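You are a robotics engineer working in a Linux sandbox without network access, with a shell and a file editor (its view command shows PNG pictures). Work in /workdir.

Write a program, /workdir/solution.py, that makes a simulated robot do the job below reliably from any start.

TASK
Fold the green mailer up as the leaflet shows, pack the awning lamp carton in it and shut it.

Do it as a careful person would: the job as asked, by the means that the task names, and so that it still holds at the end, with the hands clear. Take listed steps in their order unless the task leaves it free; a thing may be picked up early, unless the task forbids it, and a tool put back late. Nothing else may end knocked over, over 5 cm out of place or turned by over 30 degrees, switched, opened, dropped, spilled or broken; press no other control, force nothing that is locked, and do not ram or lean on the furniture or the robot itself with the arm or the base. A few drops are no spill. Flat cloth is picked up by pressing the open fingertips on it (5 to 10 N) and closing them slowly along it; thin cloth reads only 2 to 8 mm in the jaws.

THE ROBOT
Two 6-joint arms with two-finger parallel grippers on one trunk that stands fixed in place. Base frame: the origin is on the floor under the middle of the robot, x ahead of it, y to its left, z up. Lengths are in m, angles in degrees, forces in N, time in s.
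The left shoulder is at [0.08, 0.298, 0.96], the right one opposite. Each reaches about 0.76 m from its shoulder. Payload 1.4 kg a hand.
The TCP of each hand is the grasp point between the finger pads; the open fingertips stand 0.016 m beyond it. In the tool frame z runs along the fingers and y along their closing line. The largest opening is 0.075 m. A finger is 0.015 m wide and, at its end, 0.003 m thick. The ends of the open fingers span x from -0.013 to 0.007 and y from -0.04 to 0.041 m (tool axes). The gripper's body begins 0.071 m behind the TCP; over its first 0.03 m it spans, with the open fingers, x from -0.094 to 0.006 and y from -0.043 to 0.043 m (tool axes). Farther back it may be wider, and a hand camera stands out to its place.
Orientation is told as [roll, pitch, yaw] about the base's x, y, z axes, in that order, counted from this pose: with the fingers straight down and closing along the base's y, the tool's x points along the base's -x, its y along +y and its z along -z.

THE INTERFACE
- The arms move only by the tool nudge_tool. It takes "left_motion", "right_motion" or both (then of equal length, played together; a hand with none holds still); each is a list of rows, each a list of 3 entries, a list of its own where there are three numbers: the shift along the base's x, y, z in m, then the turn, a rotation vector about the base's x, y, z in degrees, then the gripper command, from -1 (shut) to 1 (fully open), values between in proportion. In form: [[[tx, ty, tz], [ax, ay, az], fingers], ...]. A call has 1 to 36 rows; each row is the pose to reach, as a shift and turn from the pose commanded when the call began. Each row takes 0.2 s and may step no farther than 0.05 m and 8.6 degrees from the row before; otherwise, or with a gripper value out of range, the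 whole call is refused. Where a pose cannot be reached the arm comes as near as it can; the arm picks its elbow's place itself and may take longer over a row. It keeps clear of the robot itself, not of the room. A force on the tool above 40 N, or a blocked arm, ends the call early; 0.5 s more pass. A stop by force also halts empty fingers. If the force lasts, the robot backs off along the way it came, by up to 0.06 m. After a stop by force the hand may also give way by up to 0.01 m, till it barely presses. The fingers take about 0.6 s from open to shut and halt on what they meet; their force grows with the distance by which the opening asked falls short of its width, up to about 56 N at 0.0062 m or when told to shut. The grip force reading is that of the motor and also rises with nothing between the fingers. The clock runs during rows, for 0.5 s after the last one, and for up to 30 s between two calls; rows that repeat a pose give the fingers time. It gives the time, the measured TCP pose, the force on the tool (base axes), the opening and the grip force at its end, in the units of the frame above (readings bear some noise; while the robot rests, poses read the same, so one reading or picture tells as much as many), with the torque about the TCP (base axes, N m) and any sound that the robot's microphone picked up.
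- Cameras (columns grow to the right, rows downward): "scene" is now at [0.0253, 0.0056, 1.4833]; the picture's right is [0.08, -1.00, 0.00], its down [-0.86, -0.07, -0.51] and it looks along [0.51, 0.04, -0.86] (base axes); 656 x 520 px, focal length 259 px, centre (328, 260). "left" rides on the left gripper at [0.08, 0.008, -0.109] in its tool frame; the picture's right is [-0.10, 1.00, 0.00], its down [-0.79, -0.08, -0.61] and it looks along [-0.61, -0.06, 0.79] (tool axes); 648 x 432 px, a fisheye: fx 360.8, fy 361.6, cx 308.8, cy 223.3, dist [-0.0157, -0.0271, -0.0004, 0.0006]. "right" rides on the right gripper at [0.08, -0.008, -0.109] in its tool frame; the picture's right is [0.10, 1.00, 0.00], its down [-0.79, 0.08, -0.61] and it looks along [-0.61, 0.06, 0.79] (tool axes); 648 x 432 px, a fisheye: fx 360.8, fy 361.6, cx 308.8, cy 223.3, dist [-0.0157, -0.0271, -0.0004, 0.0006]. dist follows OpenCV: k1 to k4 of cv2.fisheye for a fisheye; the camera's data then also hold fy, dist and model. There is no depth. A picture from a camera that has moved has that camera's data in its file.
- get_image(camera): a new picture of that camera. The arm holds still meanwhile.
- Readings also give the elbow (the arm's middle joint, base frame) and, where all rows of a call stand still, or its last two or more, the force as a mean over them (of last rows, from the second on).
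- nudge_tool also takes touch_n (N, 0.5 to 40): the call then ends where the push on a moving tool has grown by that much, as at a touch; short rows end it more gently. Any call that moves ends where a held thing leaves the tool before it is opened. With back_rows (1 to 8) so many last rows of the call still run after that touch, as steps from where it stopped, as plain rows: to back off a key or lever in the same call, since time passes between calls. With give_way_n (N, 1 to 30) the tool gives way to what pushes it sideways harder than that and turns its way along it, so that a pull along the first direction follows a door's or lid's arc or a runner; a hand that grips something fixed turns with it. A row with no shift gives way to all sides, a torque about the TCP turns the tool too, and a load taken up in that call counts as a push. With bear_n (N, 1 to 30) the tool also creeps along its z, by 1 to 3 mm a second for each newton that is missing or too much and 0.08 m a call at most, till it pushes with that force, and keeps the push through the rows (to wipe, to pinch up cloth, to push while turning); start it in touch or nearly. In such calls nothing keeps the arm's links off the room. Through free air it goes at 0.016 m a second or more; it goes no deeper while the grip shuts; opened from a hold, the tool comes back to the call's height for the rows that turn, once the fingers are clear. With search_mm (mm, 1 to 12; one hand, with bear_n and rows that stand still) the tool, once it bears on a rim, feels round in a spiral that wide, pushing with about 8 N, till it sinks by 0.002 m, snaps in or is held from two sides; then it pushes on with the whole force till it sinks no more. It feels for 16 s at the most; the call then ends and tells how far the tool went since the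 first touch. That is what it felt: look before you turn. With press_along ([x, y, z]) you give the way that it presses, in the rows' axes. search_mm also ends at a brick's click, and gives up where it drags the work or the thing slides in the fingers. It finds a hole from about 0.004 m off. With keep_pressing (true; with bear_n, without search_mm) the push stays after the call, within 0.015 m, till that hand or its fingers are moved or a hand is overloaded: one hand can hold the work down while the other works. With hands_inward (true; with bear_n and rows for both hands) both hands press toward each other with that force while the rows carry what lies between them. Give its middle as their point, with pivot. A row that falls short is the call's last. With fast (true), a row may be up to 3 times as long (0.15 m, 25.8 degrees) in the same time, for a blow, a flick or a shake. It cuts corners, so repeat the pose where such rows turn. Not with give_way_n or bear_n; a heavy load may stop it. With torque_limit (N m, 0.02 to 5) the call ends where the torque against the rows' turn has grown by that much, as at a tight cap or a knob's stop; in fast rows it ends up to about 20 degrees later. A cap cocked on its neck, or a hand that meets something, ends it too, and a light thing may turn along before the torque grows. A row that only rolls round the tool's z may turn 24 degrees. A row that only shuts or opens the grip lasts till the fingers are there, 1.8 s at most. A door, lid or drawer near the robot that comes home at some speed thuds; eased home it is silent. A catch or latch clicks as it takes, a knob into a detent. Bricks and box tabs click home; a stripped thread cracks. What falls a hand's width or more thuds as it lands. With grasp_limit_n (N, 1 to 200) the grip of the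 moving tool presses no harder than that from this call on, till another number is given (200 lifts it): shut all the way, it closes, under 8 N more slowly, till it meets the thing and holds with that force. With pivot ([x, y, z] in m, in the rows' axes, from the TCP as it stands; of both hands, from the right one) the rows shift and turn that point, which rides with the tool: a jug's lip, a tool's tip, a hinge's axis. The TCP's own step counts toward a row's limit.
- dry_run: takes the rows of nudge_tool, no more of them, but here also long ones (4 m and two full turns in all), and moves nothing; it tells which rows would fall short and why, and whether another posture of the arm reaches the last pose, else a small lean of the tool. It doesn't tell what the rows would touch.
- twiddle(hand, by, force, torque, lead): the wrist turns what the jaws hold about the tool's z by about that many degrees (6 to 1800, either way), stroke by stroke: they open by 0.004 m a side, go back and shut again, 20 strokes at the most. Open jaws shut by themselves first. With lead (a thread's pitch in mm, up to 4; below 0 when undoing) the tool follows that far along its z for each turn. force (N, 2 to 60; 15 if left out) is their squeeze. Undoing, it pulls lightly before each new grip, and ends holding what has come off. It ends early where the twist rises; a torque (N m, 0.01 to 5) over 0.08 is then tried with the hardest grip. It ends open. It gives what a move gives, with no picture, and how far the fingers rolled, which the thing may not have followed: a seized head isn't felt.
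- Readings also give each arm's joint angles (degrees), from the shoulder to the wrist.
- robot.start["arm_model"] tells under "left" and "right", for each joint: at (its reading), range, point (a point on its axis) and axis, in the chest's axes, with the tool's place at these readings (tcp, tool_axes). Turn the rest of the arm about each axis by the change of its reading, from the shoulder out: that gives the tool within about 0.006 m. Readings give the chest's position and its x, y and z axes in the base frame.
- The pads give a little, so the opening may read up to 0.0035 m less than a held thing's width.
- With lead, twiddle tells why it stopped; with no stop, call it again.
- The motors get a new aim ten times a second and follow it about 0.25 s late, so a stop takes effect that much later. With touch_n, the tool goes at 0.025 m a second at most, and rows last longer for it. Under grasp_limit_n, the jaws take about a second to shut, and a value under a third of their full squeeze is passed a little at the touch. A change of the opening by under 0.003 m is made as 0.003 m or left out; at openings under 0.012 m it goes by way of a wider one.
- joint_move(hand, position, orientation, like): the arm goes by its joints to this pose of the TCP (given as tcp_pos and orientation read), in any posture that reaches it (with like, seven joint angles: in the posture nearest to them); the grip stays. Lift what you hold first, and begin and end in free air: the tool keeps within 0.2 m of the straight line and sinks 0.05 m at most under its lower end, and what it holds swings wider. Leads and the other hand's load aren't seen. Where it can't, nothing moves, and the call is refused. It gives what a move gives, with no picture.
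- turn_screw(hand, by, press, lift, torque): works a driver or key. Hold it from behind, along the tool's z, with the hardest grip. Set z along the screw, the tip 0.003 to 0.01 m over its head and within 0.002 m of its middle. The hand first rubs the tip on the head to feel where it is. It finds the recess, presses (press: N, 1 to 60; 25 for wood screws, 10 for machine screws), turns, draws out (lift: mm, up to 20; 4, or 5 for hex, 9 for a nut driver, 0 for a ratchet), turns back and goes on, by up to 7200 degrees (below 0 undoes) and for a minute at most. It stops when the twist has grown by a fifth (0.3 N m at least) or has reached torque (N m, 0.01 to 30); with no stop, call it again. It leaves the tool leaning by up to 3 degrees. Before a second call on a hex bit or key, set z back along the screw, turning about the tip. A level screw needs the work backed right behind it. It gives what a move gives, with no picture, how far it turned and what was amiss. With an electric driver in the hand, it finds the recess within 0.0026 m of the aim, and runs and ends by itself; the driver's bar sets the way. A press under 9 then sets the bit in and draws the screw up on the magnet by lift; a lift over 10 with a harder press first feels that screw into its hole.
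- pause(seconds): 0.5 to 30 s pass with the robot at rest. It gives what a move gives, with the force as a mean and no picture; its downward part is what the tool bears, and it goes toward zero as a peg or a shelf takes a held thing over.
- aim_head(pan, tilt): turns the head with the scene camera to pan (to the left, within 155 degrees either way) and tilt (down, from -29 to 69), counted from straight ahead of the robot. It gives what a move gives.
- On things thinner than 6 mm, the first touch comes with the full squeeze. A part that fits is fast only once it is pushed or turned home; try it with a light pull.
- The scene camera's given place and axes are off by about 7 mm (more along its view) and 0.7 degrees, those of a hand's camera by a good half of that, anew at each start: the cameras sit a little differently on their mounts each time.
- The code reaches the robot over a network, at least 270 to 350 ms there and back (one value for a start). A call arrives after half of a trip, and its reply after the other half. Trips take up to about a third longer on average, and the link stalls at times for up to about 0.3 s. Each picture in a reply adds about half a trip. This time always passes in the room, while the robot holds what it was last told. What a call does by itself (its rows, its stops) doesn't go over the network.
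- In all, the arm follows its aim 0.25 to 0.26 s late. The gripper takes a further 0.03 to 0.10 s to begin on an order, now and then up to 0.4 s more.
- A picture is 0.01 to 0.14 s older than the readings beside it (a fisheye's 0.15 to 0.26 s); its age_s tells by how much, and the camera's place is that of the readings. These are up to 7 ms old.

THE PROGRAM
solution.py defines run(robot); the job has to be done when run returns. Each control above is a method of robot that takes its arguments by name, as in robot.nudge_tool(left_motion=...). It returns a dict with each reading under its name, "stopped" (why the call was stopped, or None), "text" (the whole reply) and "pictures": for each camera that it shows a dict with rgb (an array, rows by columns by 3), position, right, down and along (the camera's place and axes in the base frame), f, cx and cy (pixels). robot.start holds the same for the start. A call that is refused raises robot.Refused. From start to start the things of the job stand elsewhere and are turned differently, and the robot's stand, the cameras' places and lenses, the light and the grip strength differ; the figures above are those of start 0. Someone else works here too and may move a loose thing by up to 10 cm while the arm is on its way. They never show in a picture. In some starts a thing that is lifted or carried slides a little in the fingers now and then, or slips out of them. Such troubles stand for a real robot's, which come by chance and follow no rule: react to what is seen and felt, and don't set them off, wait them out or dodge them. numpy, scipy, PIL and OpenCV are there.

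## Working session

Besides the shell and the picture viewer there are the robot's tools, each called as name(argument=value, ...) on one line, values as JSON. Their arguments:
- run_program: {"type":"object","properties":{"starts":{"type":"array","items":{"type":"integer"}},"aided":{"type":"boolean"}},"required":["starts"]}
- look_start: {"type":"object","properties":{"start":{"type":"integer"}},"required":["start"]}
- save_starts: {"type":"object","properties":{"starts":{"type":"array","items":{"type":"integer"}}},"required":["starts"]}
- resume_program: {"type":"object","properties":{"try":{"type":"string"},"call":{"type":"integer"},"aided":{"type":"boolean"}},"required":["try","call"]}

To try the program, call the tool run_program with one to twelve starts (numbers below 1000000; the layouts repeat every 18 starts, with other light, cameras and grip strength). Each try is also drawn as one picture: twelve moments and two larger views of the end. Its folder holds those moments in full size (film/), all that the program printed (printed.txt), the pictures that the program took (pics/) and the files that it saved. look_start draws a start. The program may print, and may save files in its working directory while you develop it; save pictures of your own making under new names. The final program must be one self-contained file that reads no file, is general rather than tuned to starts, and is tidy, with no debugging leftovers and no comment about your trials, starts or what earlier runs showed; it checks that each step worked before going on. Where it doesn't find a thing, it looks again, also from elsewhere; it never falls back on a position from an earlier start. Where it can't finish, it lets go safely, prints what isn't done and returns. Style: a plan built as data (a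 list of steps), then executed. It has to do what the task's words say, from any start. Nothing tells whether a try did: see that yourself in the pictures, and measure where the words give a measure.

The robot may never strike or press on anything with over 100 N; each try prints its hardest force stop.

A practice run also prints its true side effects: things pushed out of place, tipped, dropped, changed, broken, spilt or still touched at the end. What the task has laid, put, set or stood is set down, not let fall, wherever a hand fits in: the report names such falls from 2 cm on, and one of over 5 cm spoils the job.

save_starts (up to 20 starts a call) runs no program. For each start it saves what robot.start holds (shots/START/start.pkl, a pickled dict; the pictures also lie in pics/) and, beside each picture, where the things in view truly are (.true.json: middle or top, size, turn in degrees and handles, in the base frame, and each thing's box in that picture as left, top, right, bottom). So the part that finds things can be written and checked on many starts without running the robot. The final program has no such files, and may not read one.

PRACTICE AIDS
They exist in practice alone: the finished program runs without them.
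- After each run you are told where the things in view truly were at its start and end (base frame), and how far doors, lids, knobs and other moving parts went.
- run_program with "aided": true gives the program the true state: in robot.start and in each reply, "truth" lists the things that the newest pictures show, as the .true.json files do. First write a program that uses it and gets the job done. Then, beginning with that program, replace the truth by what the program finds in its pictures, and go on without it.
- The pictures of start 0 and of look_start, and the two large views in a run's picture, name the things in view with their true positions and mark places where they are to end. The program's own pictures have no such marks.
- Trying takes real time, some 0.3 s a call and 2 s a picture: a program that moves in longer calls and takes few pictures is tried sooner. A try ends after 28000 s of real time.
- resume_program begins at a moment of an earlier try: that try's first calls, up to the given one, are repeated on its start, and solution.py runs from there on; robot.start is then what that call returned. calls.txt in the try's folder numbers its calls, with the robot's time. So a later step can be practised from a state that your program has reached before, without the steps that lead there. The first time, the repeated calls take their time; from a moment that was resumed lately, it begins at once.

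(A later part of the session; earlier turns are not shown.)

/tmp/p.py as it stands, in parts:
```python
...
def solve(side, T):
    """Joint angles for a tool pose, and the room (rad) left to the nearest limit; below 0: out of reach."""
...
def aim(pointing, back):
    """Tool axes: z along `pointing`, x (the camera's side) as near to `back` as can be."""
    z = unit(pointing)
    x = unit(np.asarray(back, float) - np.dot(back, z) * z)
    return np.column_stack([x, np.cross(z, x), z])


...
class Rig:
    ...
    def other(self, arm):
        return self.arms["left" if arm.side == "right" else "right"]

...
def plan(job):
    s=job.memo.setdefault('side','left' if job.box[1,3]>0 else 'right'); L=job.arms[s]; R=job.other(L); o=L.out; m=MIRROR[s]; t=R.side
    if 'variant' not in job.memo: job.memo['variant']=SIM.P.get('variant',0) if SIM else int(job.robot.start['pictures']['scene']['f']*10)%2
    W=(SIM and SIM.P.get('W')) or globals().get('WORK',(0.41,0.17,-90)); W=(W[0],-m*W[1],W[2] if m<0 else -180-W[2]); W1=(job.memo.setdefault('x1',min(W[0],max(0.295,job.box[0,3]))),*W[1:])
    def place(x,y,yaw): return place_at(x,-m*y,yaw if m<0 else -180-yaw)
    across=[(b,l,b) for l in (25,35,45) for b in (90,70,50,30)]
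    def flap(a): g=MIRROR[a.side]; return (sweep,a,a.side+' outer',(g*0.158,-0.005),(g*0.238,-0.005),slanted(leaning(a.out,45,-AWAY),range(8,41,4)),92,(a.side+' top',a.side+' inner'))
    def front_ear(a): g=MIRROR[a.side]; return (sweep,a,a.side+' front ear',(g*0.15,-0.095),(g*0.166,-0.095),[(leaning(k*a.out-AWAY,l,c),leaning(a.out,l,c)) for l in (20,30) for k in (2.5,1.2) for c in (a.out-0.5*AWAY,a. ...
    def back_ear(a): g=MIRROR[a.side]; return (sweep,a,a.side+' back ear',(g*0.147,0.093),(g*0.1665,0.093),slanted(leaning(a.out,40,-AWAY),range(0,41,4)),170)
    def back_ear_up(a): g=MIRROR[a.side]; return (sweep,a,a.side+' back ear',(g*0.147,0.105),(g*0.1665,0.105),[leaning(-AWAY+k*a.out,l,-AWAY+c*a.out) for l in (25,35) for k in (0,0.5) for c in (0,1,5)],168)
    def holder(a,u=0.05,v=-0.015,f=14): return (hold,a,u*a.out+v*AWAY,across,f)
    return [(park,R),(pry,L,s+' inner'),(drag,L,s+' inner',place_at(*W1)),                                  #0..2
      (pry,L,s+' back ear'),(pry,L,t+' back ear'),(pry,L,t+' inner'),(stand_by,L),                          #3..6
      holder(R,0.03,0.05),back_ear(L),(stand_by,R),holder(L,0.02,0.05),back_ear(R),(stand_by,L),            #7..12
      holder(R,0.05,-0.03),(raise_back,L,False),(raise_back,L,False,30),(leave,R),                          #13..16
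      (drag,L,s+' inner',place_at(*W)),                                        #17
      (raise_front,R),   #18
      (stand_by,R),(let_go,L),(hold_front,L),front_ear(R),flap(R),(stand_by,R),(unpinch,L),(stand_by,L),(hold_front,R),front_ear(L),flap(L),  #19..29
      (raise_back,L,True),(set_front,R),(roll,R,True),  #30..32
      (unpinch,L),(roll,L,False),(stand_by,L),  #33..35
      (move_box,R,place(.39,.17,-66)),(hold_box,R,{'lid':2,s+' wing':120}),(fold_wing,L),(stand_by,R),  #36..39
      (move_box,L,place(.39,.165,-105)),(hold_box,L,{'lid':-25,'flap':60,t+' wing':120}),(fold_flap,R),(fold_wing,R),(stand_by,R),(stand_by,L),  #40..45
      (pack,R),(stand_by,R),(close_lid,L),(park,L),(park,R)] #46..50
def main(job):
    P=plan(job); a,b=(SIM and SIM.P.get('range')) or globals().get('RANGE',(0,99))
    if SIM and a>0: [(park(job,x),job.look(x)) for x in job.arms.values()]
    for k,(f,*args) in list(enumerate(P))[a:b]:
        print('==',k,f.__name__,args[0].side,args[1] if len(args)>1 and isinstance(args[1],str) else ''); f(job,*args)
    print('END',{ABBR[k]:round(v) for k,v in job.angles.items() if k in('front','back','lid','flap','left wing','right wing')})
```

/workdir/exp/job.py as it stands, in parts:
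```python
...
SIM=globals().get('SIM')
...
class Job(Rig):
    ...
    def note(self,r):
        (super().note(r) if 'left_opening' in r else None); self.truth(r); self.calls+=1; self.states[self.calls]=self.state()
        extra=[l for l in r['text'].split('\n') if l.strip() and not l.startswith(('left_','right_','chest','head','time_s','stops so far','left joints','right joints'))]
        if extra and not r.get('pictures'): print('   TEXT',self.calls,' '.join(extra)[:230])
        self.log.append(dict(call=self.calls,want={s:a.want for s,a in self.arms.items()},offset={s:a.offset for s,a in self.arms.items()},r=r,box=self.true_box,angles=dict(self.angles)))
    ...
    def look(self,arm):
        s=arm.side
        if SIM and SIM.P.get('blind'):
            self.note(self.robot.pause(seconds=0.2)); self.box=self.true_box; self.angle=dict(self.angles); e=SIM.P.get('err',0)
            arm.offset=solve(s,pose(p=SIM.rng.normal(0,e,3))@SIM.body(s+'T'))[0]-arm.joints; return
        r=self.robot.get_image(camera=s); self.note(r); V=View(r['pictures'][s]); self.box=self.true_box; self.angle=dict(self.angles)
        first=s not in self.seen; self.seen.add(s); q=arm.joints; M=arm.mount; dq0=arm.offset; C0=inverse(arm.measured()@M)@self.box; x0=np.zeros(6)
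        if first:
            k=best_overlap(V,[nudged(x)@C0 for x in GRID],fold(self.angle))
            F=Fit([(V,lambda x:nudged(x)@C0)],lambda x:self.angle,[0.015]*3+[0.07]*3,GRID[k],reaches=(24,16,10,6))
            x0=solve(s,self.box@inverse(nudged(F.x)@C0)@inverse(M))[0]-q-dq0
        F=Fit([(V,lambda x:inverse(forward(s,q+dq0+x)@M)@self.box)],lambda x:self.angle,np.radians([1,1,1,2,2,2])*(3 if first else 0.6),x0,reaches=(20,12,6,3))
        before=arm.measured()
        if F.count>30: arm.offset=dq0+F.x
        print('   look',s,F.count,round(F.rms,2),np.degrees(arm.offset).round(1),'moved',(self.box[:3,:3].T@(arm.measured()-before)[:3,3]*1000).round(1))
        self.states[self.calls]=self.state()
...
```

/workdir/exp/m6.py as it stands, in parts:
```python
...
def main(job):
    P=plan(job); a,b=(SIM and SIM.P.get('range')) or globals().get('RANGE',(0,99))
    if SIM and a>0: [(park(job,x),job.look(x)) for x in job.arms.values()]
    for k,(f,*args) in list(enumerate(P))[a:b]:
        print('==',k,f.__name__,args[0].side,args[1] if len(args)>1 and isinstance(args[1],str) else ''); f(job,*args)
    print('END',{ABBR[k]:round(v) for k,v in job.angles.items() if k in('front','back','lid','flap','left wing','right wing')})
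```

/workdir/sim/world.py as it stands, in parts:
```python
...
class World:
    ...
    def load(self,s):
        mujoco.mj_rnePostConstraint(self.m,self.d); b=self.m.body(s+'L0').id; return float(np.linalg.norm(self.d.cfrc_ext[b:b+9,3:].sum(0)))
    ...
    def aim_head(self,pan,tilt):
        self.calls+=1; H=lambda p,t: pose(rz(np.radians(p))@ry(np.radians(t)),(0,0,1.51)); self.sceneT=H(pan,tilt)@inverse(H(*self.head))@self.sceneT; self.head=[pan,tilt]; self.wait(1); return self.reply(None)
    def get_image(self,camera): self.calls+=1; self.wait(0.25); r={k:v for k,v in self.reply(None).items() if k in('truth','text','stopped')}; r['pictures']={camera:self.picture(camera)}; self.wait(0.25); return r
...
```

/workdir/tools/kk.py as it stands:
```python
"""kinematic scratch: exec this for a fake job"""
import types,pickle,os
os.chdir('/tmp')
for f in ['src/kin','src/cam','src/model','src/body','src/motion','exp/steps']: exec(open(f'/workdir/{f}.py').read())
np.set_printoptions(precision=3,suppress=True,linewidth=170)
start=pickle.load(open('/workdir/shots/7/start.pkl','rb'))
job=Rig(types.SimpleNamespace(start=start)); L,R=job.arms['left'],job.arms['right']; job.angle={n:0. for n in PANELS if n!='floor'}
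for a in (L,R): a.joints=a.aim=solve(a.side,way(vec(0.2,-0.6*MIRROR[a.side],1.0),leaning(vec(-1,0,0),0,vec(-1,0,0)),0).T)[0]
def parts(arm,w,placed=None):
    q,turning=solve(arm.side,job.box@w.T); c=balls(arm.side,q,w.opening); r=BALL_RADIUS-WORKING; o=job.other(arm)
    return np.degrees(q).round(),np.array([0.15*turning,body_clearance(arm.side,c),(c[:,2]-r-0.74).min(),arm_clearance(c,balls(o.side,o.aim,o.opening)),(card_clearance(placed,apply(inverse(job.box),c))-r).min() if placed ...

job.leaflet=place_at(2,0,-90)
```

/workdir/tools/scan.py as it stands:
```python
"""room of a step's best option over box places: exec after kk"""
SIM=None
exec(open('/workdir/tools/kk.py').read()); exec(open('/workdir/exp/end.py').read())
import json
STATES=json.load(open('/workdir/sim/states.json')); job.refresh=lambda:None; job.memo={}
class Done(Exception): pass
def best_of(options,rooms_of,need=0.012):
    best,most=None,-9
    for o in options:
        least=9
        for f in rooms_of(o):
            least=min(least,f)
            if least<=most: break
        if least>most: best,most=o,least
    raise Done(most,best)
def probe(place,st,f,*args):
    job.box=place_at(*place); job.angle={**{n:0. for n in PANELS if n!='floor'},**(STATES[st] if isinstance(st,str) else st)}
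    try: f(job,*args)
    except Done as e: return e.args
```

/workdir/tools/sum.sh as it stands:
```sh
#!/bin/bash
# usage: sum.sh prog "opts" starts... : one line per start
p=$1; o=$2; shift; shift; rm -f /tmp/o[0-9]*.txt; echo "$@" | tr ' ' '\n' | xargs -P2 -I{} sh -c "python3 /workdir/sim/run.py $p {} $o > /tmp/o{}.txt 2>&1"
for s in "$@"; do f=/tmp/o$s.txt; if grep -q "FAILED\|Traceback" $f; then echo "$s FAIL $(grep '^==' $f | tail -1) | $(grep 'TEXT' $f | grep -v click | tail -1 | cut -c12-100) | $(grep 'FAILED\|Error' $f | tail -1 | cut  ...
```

```bash
cd /workdir; tail -12 /tmp/o7.txt | cut -c1-330; grep -A12 "== 42" /tmp/o25.txt | cut -c1-330; grep -A60 "== 35" /tmp/o0.txt | cut -c1-170
```

```text
   carton [ 4. -8. 19.]
== 47 stand_by right 
== 48 close_lid left 
   option 75 of 96 -0.038
   close (-0.035, 14, 18) (110, 55, 0.014)
   travel spare -0.006 [np.float64(0.052), np.float64(0.015)]
[159] lowered 421s @409,182,-101 l[33,-27,147]w46 r[242,-40,148]w75 lid=51 flap=71
   travel spare 0.0 [np.float64(0.077), np.float64(-0.039)]
   TEXT 161 right hand out of reach, approached as far as the arm can: rows 15 (right: out of reach [ 30.  81. -75. -33. -51. -26.])
[161] FAILED stopped 426s @409,182,-101 l[33,-27,147]w46 r[53,106,100]w0 

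sim 426 real 101 {'k': 1.11, 'mu_f': 0.61, 'mu_c': 0.48, 'sett': 0.58}
== 42 fold_flap right 
   option 8 of 18 0.021
   flap (-22, 55, -1)
[131] pinched 336s @392,167,-105 l[-12,-10,5]w0 r[64,105,240]w0 lid=-6 flap=7 RW=1
   TEXT 132 stopped in row 2 (right): 39 N, lag 0.016 flap|R4:62 flap|R1:53 floor|table:51 floor|L4:9 floor|L1:9 W[30.4 10.8 15.7 -5.3  6.1  4.7]
[132] FAILED stopped 337s @394,169,-106 l[-8,-10,6]w0 r[65,100,245]w2 flap=12

sim 337 real 78 {'k': 0.88, 'mu_f': 0.48, 'mu_c': 0.44, 'sett': 0.59}
== 35 stand_by left 
== 36 move_box right 
[97] dragged 251s @383,171,-67 l[-223,69,148]w75 r[106,-13,19]w8 lid=5
[98] let go 253s @383,171,-66 l[-223,71,148]w75 r[105,-33,96]w30 
== 37 hold_box right 
   option 9 of 54 0.015
[104] holds 262s @382,171,-66 l[-223,72,148]w75 r[13,-17,6]w0 lid=1
== 38 fold_wing left 
   option 9 of 30 0.013
   wing (40, -1, 15)
[107] turned 274s @380,170,-66 l[-85,63,143]w50 r[13,-17,6]w0 lid=4 LW=104
[108] squeezed 278s @381,170,-66 l[-65,79,140]w4 r[14,-17,6]w0 lid=1 LW=177
[110] left 291s @381,170,-66 l[-124,68,139]w75 r[14,-17,6]w0 LW=103
== 39 stand_by right 
== 40 move_box left 
   option 1 of 16 0.032
   front hold (0.05, 32, 1)
[117] pinched 308s @383,171,-66 l[-51,-70,41]w2 r[238,-43,146]w75 
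[118] holds 310s @384,169,-67 tilt(1, 1) l[-51,-67,43]w2 r[236,-39,146]w75 front=89
[120] dragged 313s @392,167,-103 tilt(1, 2) l[-52,-68,40]w2 r[212,103,146]w75 
[121] let go 315s @390,167,-105 l[-82,-66,111]w30 r[210,108,146]w75 lid=-2
== 41 hold_box left 
   option 10 of 54 0.012
[127] holds 326s @390,167,-104 l[-17,-19,5]w0 r[210,108,146]w75 
== 42 fold_flap right 
   option 8 of 18 0.022
   flap (-22, 55, -1)
[132] pinched 334s @388,172,-106 l[-13,-20,5]w0 r[63,106,244]w1 lid=-7 flap=8 RW=-0
[133] folded 339s @390,174,-106 l[-12,-20,5]w0 r[64,95,178]w2 front=86 lid=-29 flap=116
[135] let go 344s @389,176,-104 l[-12,-20,5]w0 r[113,57,265]w30 lid=-9 flap=58
== 43 fold_wing right 
   option 10 of 30 0.01
   wing (80, 1, 8)
[138] turned 352s @389,176,-104 l[-12,-20,5]w0 r[89,79,143]w49 lid=-12 flap=55 RW=99
[139] squeezed 356s @393,181,-103 l[-9,-21,5]w0 r[80,92,131]w4 RW=176
[141] left 369s @393,187,-104 l[-5,-20,5]w0 r[138,83,139]w75 lid=-9 RW=102
== 44 stand_by right 
== 45 stand_by left 
== 46 pack right 
   packing 0.009
[148] taken 386s @393,186,-104 l[-241,-39,151]w75 r[346,188,11]w52 
   travel spare -0.009 [np.float64(0.06), np.float64(0.007)]
[152] set 397s @393,187,-104 l[-241,-39,151]w75 r[20,-6,14]w52 
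[153] left 399s @393,187,-104 l[-241,-39,151]w75 r[18,-5,72]w62 
   carton [-1. -6. 19.]
== 47 stand_by right 
   travel spare -0.001 [np.float64(0.012), np.float64(0.08)]
== 48 close_lid left 
   option 87 of 96 0.009
   close (-0.035, 14, 28) (110, 55, 0.014)
   travel spare -0.008 [np.float64(0.051), np.float64(0.014)]
[158] lowered 416s @393,187,-104 l[37,-30,143]w46 r[236,-38,151]w75 lid=54 flap=70
[162] backs 425s @394,186,-104 l[37,-30,143]w46 r[50,78,49]w0 
[163] turned 428s @394,186,-104 l[37,-32,108]w41 r[50,77,49]w0 lid=68 flap=101
[164] entered 433s @394,186,-105 l[37,-37,78]w46 r[50,77,49]w0 lid=83
[166] shut 438s @383,189,-107 l[39,-52,59]w60 r[43,84,49]w0 lid=98 flap=80
[169] left 472s @383,189,-108 l[40,-50,118]w60 r[42,117,111]w0 front=84
== 49 park left 
== 50 park right 
END {'front': 84, 'back': 84, 'lid': 98, 'flap': 81, 'LW': 102, 'RW': 102}
```

```bash
cd /workdir; cat > /tmp/k7.py <<'E'
exec(open('/workdir/tools/scan.py').read())
import sys
print=lambda *a,P=print:(P(*a) if a[0]!='   front hold' else 0)
far={a:a.aim.copy() for a in (L,R)}
def put(a,w): a.joints=a.aim=solve(a.side,job.box@w.T)[0] if w else far[a]; a.opening=0 if w else .075
bf={**STATES['b'],'back':84,'left wing':102}
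for yaw in eval(sys.argv[1]):
  for x in (.35,.37,.39):
    for y in (.08,.11,.14,.17):
        p=(x,y,yaw); put(L,None); put(R,None)
        f,_=probe(p,bf,hold_front,L,90,0)
        h,w=probe(p,bf,hold_box,L,{'lid':-25,'flap':60,'right wing':120}); put(L,w)
        a,_=probe(p,bf,fold_flap,R); b,_=probe(p,{**bf,'flap':58,'lid':-9},fold_wing,R); put(L,None)
        c,o=probe(p,{**STATES['c'],'back':84},close_lid,L)
        print(p,np.round([f,h,a,b,c],3),o)
E
(python3 /tmp/k7.py "(-98,-112)" > /tmp/a1.txt &  python3 /tmp/k7.py "(-105,-119)" > /tmp/a2.txt; wait); cat /tmp/a1.txt /tmp/a2.txt
```

```text
(0.35, 0.08, -98) [0.041 0.019 0.014 0.006 0.024] ((-0.035, 14, 18), (110, 55, 0.014))
(0.35, 0.11, -98) [0.039 0.019 0.023 0.009 0.024] ((-0.035, 14, 18), (110, 55, 0.014))
(0.35, 0.14, -98) [0.039 0.019 0.031 0.01  0.024] ((-0.035, 14, 18), (110, 55, 0.014))
(0.35, 0.17, -98) [0.039 0.019 0.031 0.01  0.024] ((-0.035, 14, 18), (110, 55, 0.014))
(0.37, 0.08, -98) [0.041 0.019 0.021 0.006 0.024] ((-0.035, 14, 18), (110, 55, 0.014))
(0.37, 0.11, -98) [0.039 0.019 0.029 0.008 0.024] ((-0.035, 14, 18), (110, 55, 0.014))
(0.37, 0.14, -98) [0.039 0.019 0.031 0.01  0.024] ((-0.035, 14, 18), (110, 55, 0.014))
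(0.37, 0.17, -98) [0.039 0.019 0.031 0.01  0.018] ((-0.035, 14, 18), (110, 55, 0.014))
(0.39, 0.08, -98) [0.041 0.019 0.028 0.006 0.023] ((-0.035, 22, 18), (110, 55, 0.014))
(0.39, 0.11, -98) [0.039 0.019 0.031 0.007 0.019] ((-0.035, 14, 18), (110, 55, 0.014))
(0.39, 0.14, -98) [0.039 0.019 0.031 0.01  0.012] ((-0.035, 14, 18), (110, 55, 0.014))
(0.39, 0.17, -98) [0.039 0.019 0.031 0.01  0.002] ((-0.035, 14, 18), (110, 55, 0.014))
(0.35, 0.08, -112) [0.039 0.019 0.006 0.01  0.029] ((-0.035, 14, 18), (120, 55, 0.005))
(0.35, 0.11, -112) [0.039 0.019 0.016 0.01  0.029] ((-0.035, 14, 18), (120, 55, 0.005))
(0.35, 0.14, -112) [0.034 0.019 0.026 0.01  0.029] ((-0.035, 14, 18), (120, 55, 0.005))
(0.35, 0.17, -112) [0.028 0.019 0.031 0.01  0.029] ((-0.035, 14, 18), (120, 55, 0.005))
(0.37, 0.08, -112) [0.039 0.019 0.012 0.01  0.029] ((-0.035, 22, 18), (120, 55, 0.005))
(0.37, 0.11, -112) [0.038 0.019 0.021 0.01  0.029] ((-0.035, 14, 18), (120, 55, 0.005))
(0.37, 0.14, -112) [0.032 0.019 0.031 0.01  0.029] ((-0.035, 14, 18), (120, 55, 0.005))
(0.37, 0.17, -112) [0.027 0.019 0.031 0.01  0.029] ((-0.035, 14, 18), (120, 55, 0.005))
(0.39, 0.08, -112) [0.039 0.019 0.018 0.01  0.029] ((-0.035, 22, 18), (120, 55, 0.005))
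(0.39, 0.11, -112) [0.036 0.019 0.027 0.01  0.029] ((-0.035, 22, 18), (120, 55, 0.005))
(0.39, 0.14, -112) [0.031 0.019 0.031 0.01  0.029] ((-0.035, 14, 18), (120, 55, 0.005))
(0.39, 0.17, -112) [0.026 0.019 0.031 0.01  0.026] ((-0.035, 14, 18), (120, 55, 0.014))
(0.35, 0.08, -105) [0.039 0.019 0.009 0.01  0.029] ((-0.035, 14, 18), (120, 55, 0.005))
(0.35, 0.11, -105) [0.039 0.019 0.018 0.01  0.029] ((-0.035, 14, 18), (120, 55, 0.005))
(0.35, 0.14, -105) [0.039 0.019 0.028 0.01  0.028] ((-0.035, 14, 18), (120, 55, 0.005))
(0.35, 0.17, -105) [0.036 0.019 0.031 0.01  0.025] ((-0.035, 14, 18), (120, 55, 0.014))
(0.37, 0.08, -105) [0.039 0.019 0.015 0.01  0.027] ((-0.035, 14, 18), (120, 55, 0.014))
(0.37, 0.11, -105) [0.039 0.019 0.024 0.01  0.025] ((-0.035, 14, 18), (120, 55, 0.014))
(0.37, 0.14, -105) [0.039 0.019 0.031 0.01  0.024] ((-0.035, 14, 18), (110, 55, 0.014))
(0.37, 0.17, -105) [0.035 0.019 0.031 0.01  0.023] ((-0.035, 14, 18), (110, 55, 0.014))
(0.39, 0.08, -105) [0.039 0.019 0.022 0.01  0.024] ((-0.035, 22, 18), (110, 55, 0.014))
(0.39, 0.11, -105) [0.039 0.019 0.03  0.01  0.024] ((-0.035, 14, 18), (110, 55, 0.014))
(0.39, 0.14, -105) [0.039 0.019 0.031 0.01  0.023] ((-0.035, 14, 18), (110, 55, 0.014))
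(0.39, 0.17, -105) [0.034 0.019 0.031 0.01  0.022] ((-0.035, 14, 18), (110, 55, 0.014))
(0.35, 0.08, -119) [0.036 0.019 0.006 0.01  0.029] ((-0.035, 14, 18), (120, 55, 0.005))
(0.35, 0.11, -119) [0.031 0.019 0.017 0.01  0.029] ((-0.035, 14, 18), (120, 55, 0.005))
(0.35, 0.14, -119) [0.026 0.019 0.028 0.01  0.029] ((-0.035, 14, 18), (120, 55, 0.005))
(0.35, 0.17, -119) [0.02  0.019 0.031 0.01  0.029] ((-0.035, 14, 18), (120, 55, 0.005))
(0.37, 0.08, -119) [0.034 0.019 0.011 0.01  0.029] ((-0.035, 22, 18), (120, 55, 0.005))
(0.37, 0.11, -119) [0.029 0.019 0.021 0.01  0.029] ((-0.035, 14, 18), (120, 55, 0.005))
(0.37, 0.14, -119) [0.025 0.019 0.031 0.01  0.029] ((-0.035, 14, 18), (120, 55, 0.005))
(0.37, 0.17, -119) [0.018 0.019 0.031 0.01  0.029] ((-0.035, 14, 18), (130, 55, 0.005))
(0.39, 0.08, -119) [0.033 0.019 0.016 0.01  0.029] ((-0.035, 22, 18), (120, 55, 0.005))
(0.39, 0.11, -119) [0.028 0.019 0.026 0.01  0.029] ((-0.035, 22, 18), (120, 55, 0.005))
(0.39, 0.14, -119) [0.024 0.019 0.031 0.01  0.029] ((-0.035, 14, 18), (120, 55, 0.005))
(0.39, 0.17, -119) [0.017 0.019 0.031 0.01  0.028] ((-0.035, 14, 18), (120, 55, 0.005))
```

```bash
cd /workdir; sed -i 's/place(.39,.165,-105)/place(.37,.14,-108)/' exp/m6.py
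python3 - <<'E'
s=open('/workdir/exp/job.py').read()
s=s.replace("        r=self.robot.get_image(camera=s); self.note(r)","        if globals().get('PICS'): [self.note(self.robot.get_image(camera=c)) for c in ('scene',self.other(arm).side)]\n        r=self.robot.get_image(camera=s); self.note(r)")
open('/workdir/exp/job.py','w').write(s)
s=open('/workdir/exp/m6.py').read()
s=s.replace("    for k,(f,*args)","    if not SIM: job.note(job.robot.aim_head(pan=20*np.sign(job.box[1,3]),tilt=60))\n    for k,(f,*args)")
open('/workdir/exp/m6.py','w').write(s)
E
tools/bx.sh solution.py exp/steps.py exp/end.py exp/m6.py exp/state119.py; echo "PICS=('scene',); RANGE=(18,99)" >> solution.py; python3 -c "exec(open('solution.py').read())"; rm -f log.txt; cut -c1-100 exp/state119.py
tools/bx.sh /tmp/p.py exp/steps.py exp/end.py exp/m6.py; cat tools/bg.sh
```

```text
STATE=b'\x80\x04\x95\x05\x0c\x00\x00\x00\x00\x00\x00}\x94(\x8c\x04left\x94}\x94(\x8c\x04side\x94h\x0
#!/bin/bash
# usage: bg.sh "opts" starts... : own-sim batch in the background -> /tmp/batch.txt, logs /tmp/b/
cp /tmp/p.py /tmp/pb.py; o=$1; shift; rm -rf /tmp/b; mkdir -p /tmp/b
(/workdir/tools/sum.sh /tmp/pb.py "film=0 $o" "$@" > /tmp/batch.txt 2>&1; cp /tmp/o[0-9]*.txt /tmp/b/) > /dev/null 2>&1 &
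```

```bash
cd /workdir; tools/bg.sh "err=0.001" 0 2 3 4 5 7 8 9 10 12 13 14 15 16 17 18 20 21 22 23 25; echo started
```

```text
started
```

resume_program(try="027_start25", call=119, aided=true)

```text
start 25: the program ran to its end; ended at 561 s after 159 calls; force stops 1, the hardest at 40 N; side effects: spare mailer right side is still touched; spare mailer right inner is still touched; spare mailer left dust is still touched; picture: runs/035_start25/film.png
truly, at the start (base frame, m): green mailer middle [0.347, 0.2, 0.741], turned -88.0 degrees; awning lamp carton middle [0.774, -0.127, 0.756], turned -43.0 degrees; green mailer inside top [0.351, 0.2, 0.743], turned -88.0 degrees; green mailer front wall middle [0.249, 0.196, 0.741], turned to 0.0 degrees (shut 90.0, open 0.0); green mailer left outer wall middle [0.341, 0.34, 0.741], turned to 0.0 degrees (shut 90.0, open 0.0); green mailer left front ear middle [0.245, 0.33, 0.741], turned to -0.0 degrees (shut 90.0, open 0.0); green mailer back wall middle [0.445, 0.204, 0.741], turned to -0.0 degrees (shut 90.0, open 0.0); green mailer left wall top middle [0.34, 0.375, 0.741], turned to 0.0 degrees (shut 90.0, open 0.0); green mailer left back ear middle [0.438, 0.339, 0.741], turned to 0.0 degrees (shut 90.0, open 0.0); green mailer left inner wall middle [0.338, 0.409, 0.741], turned to 0.0 degrees (shut 90.0, open 0.0); green mailer right outer wall middle [0.353, 0.06, 0.741], turned to 0.0 degrees (shut 90.0, open 0.0); green mailer right front ear middle [0.256, 0.061, 0.741], turned to -0.0 degrees (shut 90.0, open 0.0); green mailer right back ear middle [0.449, 0.069, 0.741], turned to 0.0 degrees (shut 90.0, open 0.0); green mailer right wall top middle [0.355, 0.025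, 0.741], turned to 0.0 degrees (shut 90.0, open 0.0); green mailer lid middle [0.541, 0.208, 0.741], turned to -0.0 degrees (shut 90.0, open 0.0); green mailer left lid wing middle [0.538, 0.329, 0.741], turned to 0.0 degrees (shut 90.0, open 0.0)
truly, at the end (base frame, m): green mailer middle [0.335, 0.341, 0.766], turned -81.0 degrees; awning lamp carton middle [0.774, -0.127, 0.756], turned -43.0 degrees; green mailer inside top [0.339, 0.342, 0.767], turned -81.0 degrees; green mailer right inner wall middle [0.352, 0.236, 0.777], turned to 121.0 degrees (shut 90.0, open 0.0); green mailer right front ear middle [0.316, 0.228, 0.772], turned to 89.9 degrees (shut 90.0, open 0.0); green mailer right outer wall middle [0.353, 0.231, 0.772], turned to 90.4 degrees (shut 90.0, open 0.0); green mailer right wall top middle [0.353, 0.226, 0.805], turned to 58.5 degrees (shut 90.0, open 0.0); green mailer right back ear middle [0.392, 0.24, 0.775], turned to 90.0 degrees (shut 90.0, open 0.0); green mailer left wall top middle [0.321, 0.428, 0.852], turned to 69.6 degrees (shut 90.0, open 0.0); green mailer left lid wing middle [0.418, 0.445, 0.914], turned to -13.8 degrees (shut 90.0, open 0.0); green mailer left back ear middle [0.359, 0.442, 0.822], turned to 89.6 degrees (shut 90.0, open 0.0); green mailer left inner wall middle [0.32, 0.431, 0.822], turned to 108.2 degrees (shut 90.0, open 0.0); green mailer left outer wall middle [0.319, 0.439, 0.821], turned to 89.8 degrees (shut 90.0, open 0.0); green mailer lid middle [0.431, 0.329, 0.887], turned to -11.0 degrees (shut 90.0, open 0.0); green mailer front wall middle [0.27, 0.324, 0.796], turned to 89.3 degrees (shut 90.0, open 0.0); green mailer back wall middle [0.405, 0.346, 0.797], turned to 83.6 degrees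 (shut 90.0, open 0.0)
truly, parts that move: green mailer front wall turns from 90 (shut) to 0 (open) degrees: 0 at the start, 0 to 148.2 on the way, 89.3 at the end; green mailer left outer wall turns from 90 (shut) to 0 (open) degrees: 0 at the start, 0 to 97.2 on the way, 89.8 at the end; green mailer left front ear turns from 90 (shut) to 0 (open) degrees: -0 at the start, -33.4 to 172 on the way, 89.6 at the end; green mailer back wall turns from 90 (shut) to 0 (open) degrees: -0 at the start, -0 to 92 on the way, 83.6 at the end; green mailer left wall top turns from 90 (shut) to 0 (open) degrees: 0 at the start, 0 to 98.4 on the way, 69.6 at the end; green mailer left back ear turns from 90 (shut) to 0 (open) degrees: 0 at the start, 0 to 100.9 on the way, 89.6 at the end; green mailer left inner wall turns from 90 (shut) to 0 (open) degrees: 0 at the start, 0 to 110.7 on the way, 108.2 at the end; green mailer right outer wall turns from 90 (shut) to 0 (open) degrees: 0 at the start, 0 to 94.7 on the way, 90.4 at the end
```

```bash
cd /workdir; grep -v "look\|option" runs/035_start25/log.txt | cut -c1-230
```

```text
== 18 raise_front right 
[133] rocked 282s @416,163,-90 tilt(11, 14) l[-50,157,53]w0 r[30,-145,49]w0 back=39 LBE=91 LI=16 RBE=92 RI=12
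[135] under 286s @422,163,-89 tilt(8, 10) l[-47,153,53]w0 r[30,-122,2]w0 
[141] holds 298s @421,163,-89 l[21,24,-2]w0 r[30,-121,2]w0 front=21
   box error [ 0.  -2.9]
[143] started 301s @421,163,-89 l[21,24,-2]w0 r[30,-113,22]w0 front=34
[144] stage 303s @421,163,-89 l[21,24,-2]w0 r[29,-80,48]w0 front=73
      to 78 short 1.0 model 4.6 gain 1.0 missing 0.2 dq [-2. -2.  1. -4.  2. -2.] [-2.4, 5.5, -0.7]
[145] stage 305s @421,163,-89 l[21,24,-2]w0 r[32,-56,43]w0 front=104
      to 113 short 2.5 model 6.0 gain 1.03 missing 0.7 dq [-2.  1.  0. -3.  4. -2.] [-5.1, 2.5, 1.9]
[146] stage 307s @421,163,-89 l[21,24,-2]w0 r[38,-34,29]w0 front=141 LFE=-11 RFE=-11
      to 148 short 1.2 model 7.4 gain 1.14 missing 0.4 dq [-2.  4.  1. -1.  2. -1.] [-8.7, -3.3, 13.5]
[147] swept 307s @421,163,-89 l[21,24,-2]w0 r[38,-34,29]w0 LFE=-17 RFE=-17
[150] left 341s @421,163,-89 l[21,24,-2]w0 r[45,-104,135]w0 front=88
== 19 stand_by right 
== 20 let_go left 
== 21 hold_front left 
   front hold (0.05, 32, -1)
[159] pinched 360s @426,164,-87 l[-51,-72,40]w3 r[241,-55,146]w75 LFE=-5
[161] holds 362s @426,164,-86 l[-53,-76,39]w3 r[240,-59,146]w75 front=80
== 22 sweep right right front ear
[168] started 373s @427,165,-85 l[-53,-76,39]w3 r[147,-95,29]w0 RFE=-7
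[169] stage 375s @430,167,-84 l[-53,-76,39]w3 r[149,-83,33]w0 RFE=14
      to 28 short 0.6 model 0.6 gain 1.0 missing 0.1 dq [-1.  1. -1.  0.  1. -1.] [-6.8, -2.6, 1.9]
[170] stage 377s @434,170,-83 l[-52,-77,39]w3 r[141,-65,38]w0 RFE=50
      to 63 short 2.0 model 0.9 gain 1.01 missing 0.3 dq [-1.  2. -2. -1.  0. -1.] [-7.4, -5.8, 0.7]
[171] stage 379s @434,170,-83 l[-52,-77,39]w3 r[112,-50,42]w0 RFE=101
      to 98 short -3.7 model 1.2 gain 1.05 missing -0.7 dq [ 1.  1. -1. -1. -0.  1.] [-6.8, -7.5, 0.3]
[172] stage 381s @434,170,-83 l[-52,-77,39]w3 r[78,-52,40]w0 RFE=144
      to 133 short -4.4 model 1.5 gain 0.93 missing -0.8 dq [ 1.  1. -1.  1. -1.  1.] [-6.2, -7.3, -0.5]
[173] stage 383s @432,168,-84 l[-52,-77,39]w3 r[62,-63,39]w0 RFE=172
      to 168 short 2.7 model 1.9 gain 0.8 missing 0.4 dq [ 1. -0.  2. -1. -1.  1.] [4.1, 2.4, 1.4]
[174] swept 383s @432,168,-84 l[-52,-77,39]w3 r[62,-63,39]w0 
[176] left 387s @432,168,-84 l[-52,-78,39]w3 r[146,-42,128]w0 RFE=93
== 23 sweep right right outer
[182] started 397s @431,168,-84 l[-52,-77,39]w3 r[230,-9,33]w0 RO=4 RT=5 RI=20
[183] stage 400s @432,169,-84 l[-51,-78,39]w3 r[176,-7,88]w0 RO=37 RT=11 RI=28
      to 57 short 7.1 model 0.8 gain 1.0 missing 1.4 dq [ 1. -2. -1.  0. -0.  1.] [-0.4, -2.2, -2.4]
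[184] stage 403s @432,169,-84 l[-52,-78,39]w3 r[103,-6,73]w0 RFE=118 RBE=97 RO=94 RT=2 RI=14
      to 92 short -7.2 model 2.4 gain 1.16 missing -2.1 dq [ 1.  3.  1. -3.  2.  0.] [-0.3, -3.8, 7.2]
[185] swept 403s @432,169,-84 l[-52,-78,39]w3 r[103,-6,73]w0 RFE=124
[187] left 407s @432,169,-84 l[-51,-78,39]w3 r[233,-9,152]w0 RFE=93 RBE=93 RO=47
== 24 stand_by right 
== 25 unpinch left 
[190] let go 412s @432,169,-84 l[-87,-74,110]w30 r[241,-40,146]w75 LFE=-10
== 26 stand_by left 
== 27 hold_front right 
   front hold (0.035, 24, 1)
[198] pinched 428s @436,171,-84 tilt(1, 2) l[-239,-46,149]w75 r[35,-77,44]w3 
[200] holds 430s @436,173,-84 l[-237,-46,150]w75 r[37,-75,41]w3 
== 28 sweep left left front ear
[207] started 440s @436,173,-84 l[-154,-91,27]w0 r[37,-75,41]w3 LFE=14
[208] stage 442s @436,173,-84 l[-139,-47,36]w0 r[37,-75,41]w3 LFE=63
      to 63 short 2.2 model 0.9 gain 1.0 missing 0.5 dq [-1.  1. -2. -1.  1. -1.] [-5.8, 0.5, 1.3]
[209] stage 444s @436,173,-84 l[-107,-33,38]w0 r[37,-75,41]w3 LFE=100
      to 98 short -2.8 model 1.2 gain 1.07 missing -0.7 dq [-1.  1. -1. -0.  1. -1.] [-4.9, 1.0, 0.9]
[210] stage 446s @436,173,-84 l[-76,-40,34]w0 r[37,-75,41]w3 LFE=135
      to 133 short -4.0 model 1.5 gain 0.95 missing -0.8 dq [-1.  0.  1. -0.  1. -1.] [2.8, 2.4, -0.2]
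[211] stage 448s @436,173,-84 l[-63,-60,28]w0 r[37,-75,41]w3 LFE=172
      to 168 short -5.6 model 1.9 gain 0.8 missing -0.8 dq [-1. -1.  1.  1.  1. -1.] [5.2, 2.5, -2.2]
[212] swept 448s @436,173,-84 l[-63,-60,28]w0 r[37,-75,41]w3 
[214] left 452s @436,173,-84 l[-141,-31,133]w0 r[37,-75,41]w3 LFE=92
== 29 sweep left left outer
[220] started 462s @436,173,-84 l[-227,-10,37]w0 r[37,-75,41]w3 LO=6 LT=6 LI=23
[221] stage 465s @436,173,-84 l[-172,-7,83]w0 r[37,-75,41]w3 LO=39 LT=11 LI=29
      to 57 short 7.2 model 0.8 gain 1.0 missing 1.8 dq [-1. -2.  1. -0.  3. -2.] [3.6, 5.2, -0.7]
[222] stage 467s @436,173,-84 l[-101,-9,70]w0 r[37,-75,41]w3 LFE=147 LBE=100 LO=97 LT=3 LI=16
      to 92 short -8.2 model 2.4 gain 1.21 missing -2.9 dq [-1.  3.  1. -3. -0. -0.] [-1.2, 4.4, 9.3]
[223] swept 467s @436,173,-84 l[-101,-9,70]w0 r[37,-75,41]w3 LFE=150
[225] left 471s @436,173,-84 l[-230,-10,149]w0 r[37,-75,41]w3 LFE=92 LBE=92 LO=48
== 30 raise_back left 
   stroke (90, 88, 40)
[231] pinched 481s @436,173,-84 l[-104,68,45]w2 r[37,-75,41]w3 
[233] stands 486s @436,173,-84 l[-108,33,31]w2 r[37,-75,41]w3 back=92
== 31 set_front right 
[235] upright 488s @437,173,-84 l[-108,33,31]w2 r[37,-67,41]w3 front=92
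[237] let go 491s @437,173,-84 l[-108,33,31]w2 r[59,-56,115]w29 front=89
== 32 roll right 
[243] over 506s @438,175,-84 l[-107,32,31]w2 r[78,-4,79]w59 RO=90 RT=28 RI=48 RW=-4
[245] half 509s @438,175,-84 l[-107,32,31]w2 r[81,-4,52]w44 RI=97
[247] squeezed 513s @438,175,-84 l[-107,32,31]w2 r[96,-6,29]w19 RFE=90 RT=34 RI=132
[249] hard 516s @438,175,-84 l[-107,32,31]w2 r[98,-7,28]w8 RT=56 RI=123
== 33 unpinch left 
[251] let go 518s @438,176,-84 l[-104,-7,100]w30 r[99,-7,28]w8 LO=40 RW=-2
== 34 roll left 
[257] over 531s @440,172,-84 l[-86,-11,66]w57 r[98,-6,28]w9 LO=90 LT=53 LI=36
[259] half 534s @440,172,-84 l[-87,-11,39]w43 r[98,-6,28]w9 LT=98 RT=59
[261] squeezed 538s @440,173,-84 l[-97,-11,27]w25 r[98,-6,28]w8 LI=63
[263] hard 540s @440,172,-84 l[-103,-10,27]w9 r[98,-6,28]w9 LT=69 LI=111 RI=121
[265] let go 542s @441,173,-84 l[-99,-31,103]w29 r[98,-7,28]w8 
== 35 stand_by left 
== 36 move_box right 
[269] dragged 548s @390,175,-67 l[-223,75,148]w75 r[98,-4,28]w8 
[271] let go 550s @370,152,-71 tilt(21, 42) l[-243,86,148]w75 r[82,6,102]w30 back=84 RT=46 RI=117
== 37 hold_box right 
   TEXT 277 stopped in row 14 (right hand): the force on the tool passed its limit at 40 N (the readings are from after the stop); the commanded pose is now the measured one
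[278] FAILED stopped 560s @335,341,-81 tilt(13, 24) l[-62,48,149]w75 r[102,-15,44]w8 lid=-11 LW=-14 RBE=90 RT=58 RI=121
real 1284
```

View /workdir/runs/035_start25/film.png

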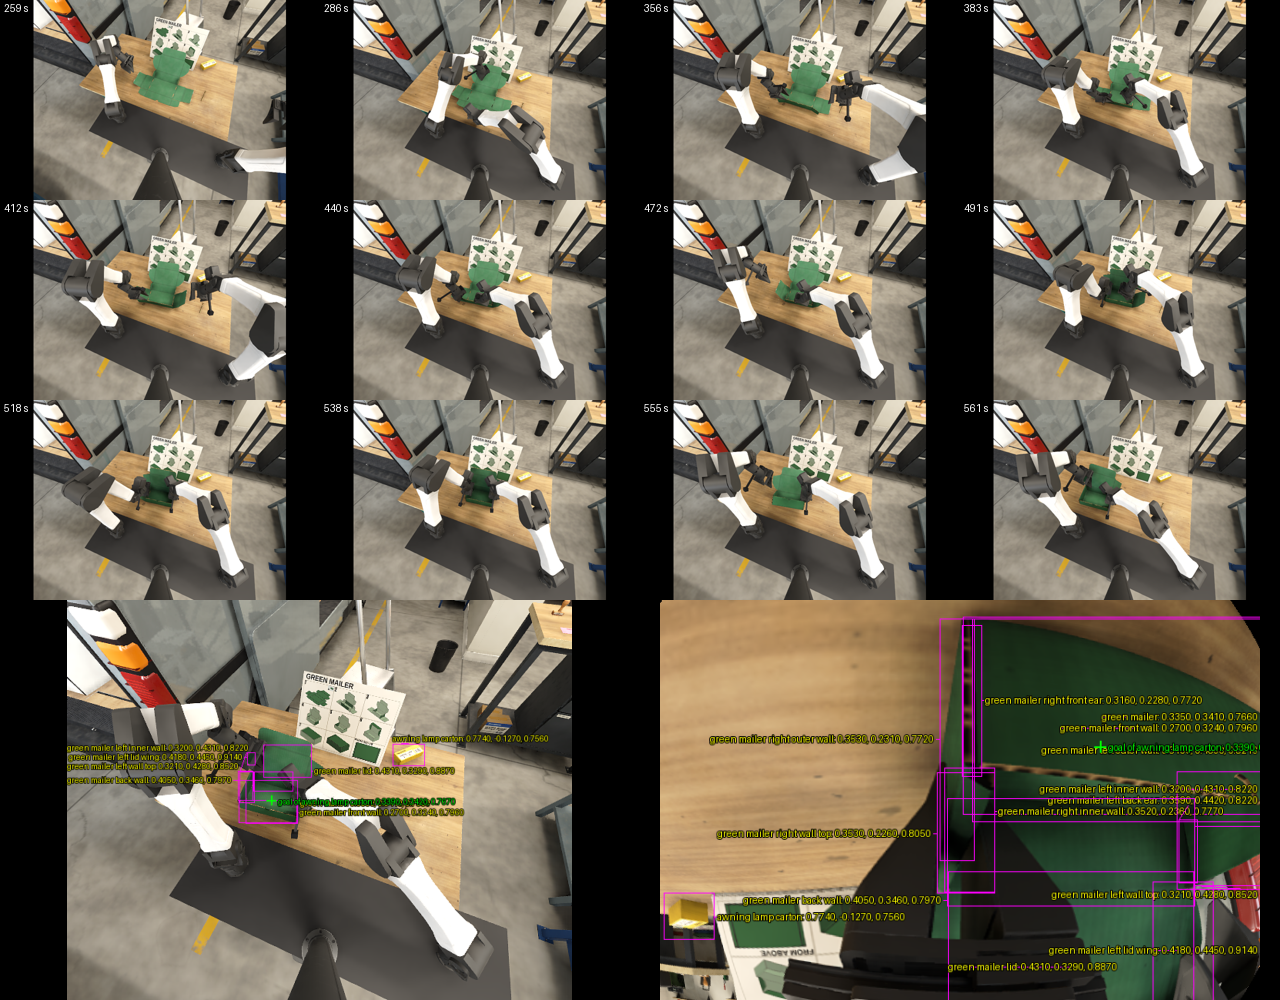

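```bash
cd /workdir; cat /tmp/batch.txt | cut -c1-220; python3 - <<'E'
import pickle,re
d=pickle.load(open('runs/035_start25/log.pkl','rb'))['log']
print([ (e['call'],l) for e in d for l in e['r']['text'].split('\n') if re.search('sound|click|thud|hear',l)][:10])
for e in d:
    if 243<=e['call']<=272:
        a=e['angles']; r=e['r']
        print(e['call'],list(r.get('pictures') or []),[round(a[k],1) for k in ('right outer','right top','right inner','left outer','left top','left inner','front','back','right front ear','right back ear','left front ear','left back ear')],r.get('right_opening'),r.get('left_opening'),r.get('right_gripper_force'),r.get('left_gripper_force'))
print([k for k in d[-3]['r']])
E
tail -12 runs/035_start25/calls.txt | cut -c1-200; ls runs/035_start25 runs/035_start25/pics | tail -30; cat runs/035_start25/printed.txt | head
```

```text
0 ok clicks=2 END {'front': 84, 'back': 84, 'lid': 98, 'flap': 81, 'LW': 101, 'RW': 102} sim 744 r
2 ok clicks=2 END {'front': 84, 'back': 84, 'lid': 98, 'flap': 81, 'LW': 101, 'RW': 103} sim 755 r
3 FAIL == 46 pack right  |  | [265] FAILED pack 674s @387,154,-104 l[-236,-40,148]w75 r[91,201,77]w0 
4 FAIL == 46 pack right  |  right hand out of reach, approached as far as the arm can: rows 22 (right: out of reach  | [265] FAILED stopped 669s @369,166,-108 l[-244,-40,153]w75 r[360,604,50]w0 
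5 FAIL == 1 pry left left inner | eft hand out of reach, approached as far as the arm can: rows 8 (left: the arm would meet | [2] FAILED stopped 4s @271,166,-77 l[-210,27,68]w75 
7 FAIL == 46 pack right  |  right hand out of reach, approached as far as the arm can: rows 15 (right: out of reach  | [251] FAILED stopped 638s @383,165,-105 l[-242,-39,153]w75 r[189,498,93]w0 
8 FAIL == 46 pack right  |  stopped in row 7 (right): 38 N, lag 0.023 leaflet|R4:38 R back ear|R top:2 L back ear|L  | [251] FAILED stopped 637s @361,161,-109 l[-243,-40,150]w75 r[72,329,51]w0 
9 ok clicks=2 END {'front': 84, 'back': 84, 'lid': 91, 'flap': 85, 'LW': 104, 'RW': 104} sim 754 r
10 FAIL == 1 pry left left inner | eft hand out of reach, approached as far as the arm can: rows 1 (left: the arm would meet | [8] FAILED stopped 10s @277,268,-63 l[-206,0,21]w58 
12 FAIL == 1 pry left left inner | eft hand out of reach, approached as far as the arm can: rows 1 (left: the arm would meet | [8] FAILED stopped 10s @322,230,-70 l[-207,0,14]w58 
13 ok clicks=2 END {'front': 84, 'back': 84, 'lid': 98, 'flap': 81, 'LW': 102, 'RW': 103} sim 761 r
14 FAIL == 1 pry left left inner | eft hand out of reach, approached as far as the arm can: rows 1 (left: the arm would meet | [8] FAILED stopped 10s @248,164,-89 l[-208,0,14]w58 
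15 FAIL == 2 drag left left inner | left hand out of reach, approached as far as the arm can: rows 8 (left: the arm would mee | [12] FAILED stopped 22s @410,86,-52 l[-229,0,71]w56 
16 FAIL == 1 pry left left inner | eft hand out of reach, approached as far as the arm can: rows 9 (left: the arm would meet | [2] FAILED stopped 4s @320,164,-64 l[-221,20,57]w75 
17 ok clicks=2 END {'front': 84, 'back': 84, 'lid': 98, 'flap': 81, 'LW': 103, 'RW': 103} sim 750 r
18 FAIL == 18 raise_front right  |  right hand out of reach, approached as far as the arm can: rows 2 (the arm would meet th | [127] FAILED stopped 324s @412,171,-89 l[22,29,6]w0 r[26,-36,38]w0 front=137 LFE=-9 RFE=-9
20 ok clicks=2 END {'front': 84, 'back': 84, 'lid': 98, 'flap': 80, 'LW': 102, 'RW': 104} sim 747 r
21 FAIL == 46 pack right  |  right hand out of reach, approached as far as the arm can: rows 12 (right: the arm would | [274] FAILED stopped 686s @201,337,-139 tilt(3, 4) l[-190,89,145]w75 r[27,114,92]w52 lid=8
22 FAIL == 34 roll left  |  left hand out of reach, approached as far as the arm can: rows 1 (left: the arm would me | [190] FAILED stopped 470s @392,176,-89 l[-107,-13,79]w30 r[106,-11,12]w8 
23 FAIL == 1 pry left left inner | eft hand out of reach, approached as far as the arm can: rows 8 (left: the arm would meet | [2] FAILED stopped 4s @271,166,-77 l[-202,10,73]w75 
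25 FAIL == 43 fold_wing right  |  | [246] FAILED wing 622s @364,149,-105 l[-16,-17,5]w0 r[67,82,145]w2 
[]
243 ['scene'] [90.5, 27.5, 47.5, 47.3, 1.4, 15.8, 89.1, 91.9, 93.1, 92.8, 91.7, 90.2] None None None None
244 [] [90.5, 26.9, 96.3, 47.3, 1.4, 15.8, 89.1, 91.6, 93.1, 92.8, 91.7, 90.2] 0.0435 0.0022 0.8 55.3
245 ['scene'] [90.5, 26.9, 97.1, 47.3, 1.4, 15.8, 89.1, 91.6, 93.1, 92.8, 91.7, 90.2] None None None None
246 [] [90.5, 32.7, 132.2, 47.3, 1.4, 15.8, 89.1, 91.5, 90.2, 92.8, 91.7, 90.2] 0.0189 0.0022 15.0 55.4
247 ['scene'] [90.5, 34.5, 131.5, 47.3, 1.4, 15.8, 89.1, 91.5, 90.2, 92.8, 91.7, 90.2] None None None None
248 [] [90.5, 55.5, 123.8, 47.3, 1.4, 15.8, 89.3, 91.5, 90.0, 92.8, 91.7, 90.2] 0.0083 0.0022 39.4 55.0
249 ['scene'] [90.5, 56.2, 123.2, 47.3, 1.4, 15.8, 89.3, 91.5, 90.0, 92.8, 91.7, 90.2] None None None None
250 [] [90.5, 57.4, 122.0, 40.2, 1.2, 15.7, 89.3, 91.4, 90.0, 92.8, 91.7, 90.2] 0.0083 0.0301 39.3 0.1
251 ['scene'] [90.5, 57.5, 121.9, 40.2, 1.2, 15.7, 89.3, 91.4, 90.0, 92.8, 91.7, 90.2] None None None None
252 [] [90.5, 58.0, 121.5, 40.2, 1.2, 15.7, 89.3, 91.3, 90.0, 92.8, 91.7, 90.2] 0.0083 0.0749 39.5 0.0
253 ['scene'] [90.5, 58.0, 121.5, 40.2, 1.2, 15.7, 89.3, 91.3, 90.0, 92.8, 91.7, 90.2] None None None None
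254 ['right'] [90.5, 58.0, 121.5, 40.2, 1.2, 15.7, 89.3, 91.3, 90.0, 92.8, 91.7, 90.2] None None None None
255 ['left'] [90.5, 58.0, 121.4, 40.2, 1.2, 15.7, 89.3, 91.3, 90.0, 92.8, 91.7, 90.2] None None None None
256 [] [90.4, 58.7, 120.8, 90.4, 53.2, 35.7, 89.3, 91.2, 90.0, 92.8, 91.7, 91.3] 0.0086 0.057 39.8 2.0
257 ['scene'] [90.4, 58.7, 120.8, 90.4, 53.2, 35.7, 89.3, 91.2, 90.0, 92.8, 91.7, 91.3] None None None None
258 [] [90.4, 58.8, 120.7, 90.4, 98.4, 34.6, 89.3, 91.2, 90.0, 92.8, 91.7, 91.3] 0.0086 0.0426 40.5 0.7
259 ['scene'] [90.4, 58.8, 120.7, 90.4, 98.4, 34.5, 89.3, 91.2, 90.0, 92.8, 91.7, 91.3] None None None None
260 [] [90.4, 58.8, 120.7, 89.6, 97.6, 62.9, 89.3, 91.1, 90.0, 92.8, 91.5, 90.3] 0.0083 0.025 39.7 16.3
261 ['scene'] [90.4, 58.8, 120.7, 89.6, 97.4, 63.1, 89.3, 91.1, 90.0, 92.8, 91.5, 90.3] None None None None
262 [] [90.4, 58.9, 120.6, 90.1, 69.3, 110.7, 89.3, 91.1, 90.0, 92.8, 89.7, 89.7] 0.0086 0.0086 39.9 40.5
263 ['scene'] [90.4, 58.9, 120.6, 90.1, 69.4, 110.7, 89.3, 91.1, 90.0, 92.8, 89.7, 89.7] None None None None
264 [] [90.4, 58.9, 120.6, 89.9, 69.4, 109.2, 89.3, 91.0, 89.9, 92.8, 89.6, 89.6] 0.0083 0.0294 39.5 0.0
265 ['scene'] [90.4, 58.9, 120.6, 89.9, 69.4, 109.2, 89.3, 91.0, 90.0, 92.8, 89.6, 89.6] None None None None
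266 [] [90.4, 58.9, 120.6, 89.9, 69.4, 109.0, 89.3, 91.0, 89.9, 92.8, 89.6, 89.6] 0.0083 0.0746 39.7 0.1
267 [] [90.4, 58.9, 120.6, 89.9, 69.4, 109.0, 89.3, 91.0, 90.0, 92.8, 89.6, 89.6] 0.0083 0.0746 38.8 0.1
268 [] [90.4, 58.9, 120.6, 89.9, 69.5, 108.9, 89.3, 90.9, 89.9, 92.8, 89.6, 89.6] 0.0083 0.0746 38.9 0.1
269 ['scene'] [90.4, 58.9, 120.7, 89.9, 69.5, 108.9, 89.3, 90.9, 89.9, 92.8, 89.6, 89.6] None None None None
270 [] [88.3, 44.1, 107.0, 89.8, 69.5, 108.7, 89.3, 83.6, 89.6, 92.8, 89.6, 89.6] 0.0304 0.0746 1.0 0.1
271 ['scene'] [89.6, 46.3, 116.8, 89.8, 69.5, 108.7, 89.3, 83.6, 89.6, 92.8, 89.6, 89.6] None None None None
272 [] [90.5, 56.5, 122.9, 89.8, 69.5, 108.6, 89.3, 83.6, 89.9, 92.8, 89.6, 89.6] 0.008 0.0746 54.4 0.1
['stopped', 'text', 'taken', 'truth', 'pictures']
267 546.2 s nudge_tool
268 547.7 s nudge_tool
269 548.0 s get_image
270 550.3 s nudge_tool
271 550.7 s get_image
272 552.6 s nudge_tool
273 554.5 s nudge_tool
274 554.9 s get_image
275 555.4 s get_image
276 556.0 s get_image
277 560.4 s nudge_tool
278 560.8 s get_image
283_scene.json
283_scene.png
285_scene.json
285_scene.png
286_right.json
286_right.png
287_left.json
287_left.png
289_scene.json
289_scene.png
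291_scene.json
291_scene.png
293_scene.json
293_scene.png
295_scene.json
295_scene.png
297_scene.json
297_scene.png
301_scene.json
301_scene.png
303_scene.json
303_scene.png
306_scene.json
306_scene.png
307_left.json
307_left.png
308_right.json
308_right.png
310_scene.json
310_scene.png
```

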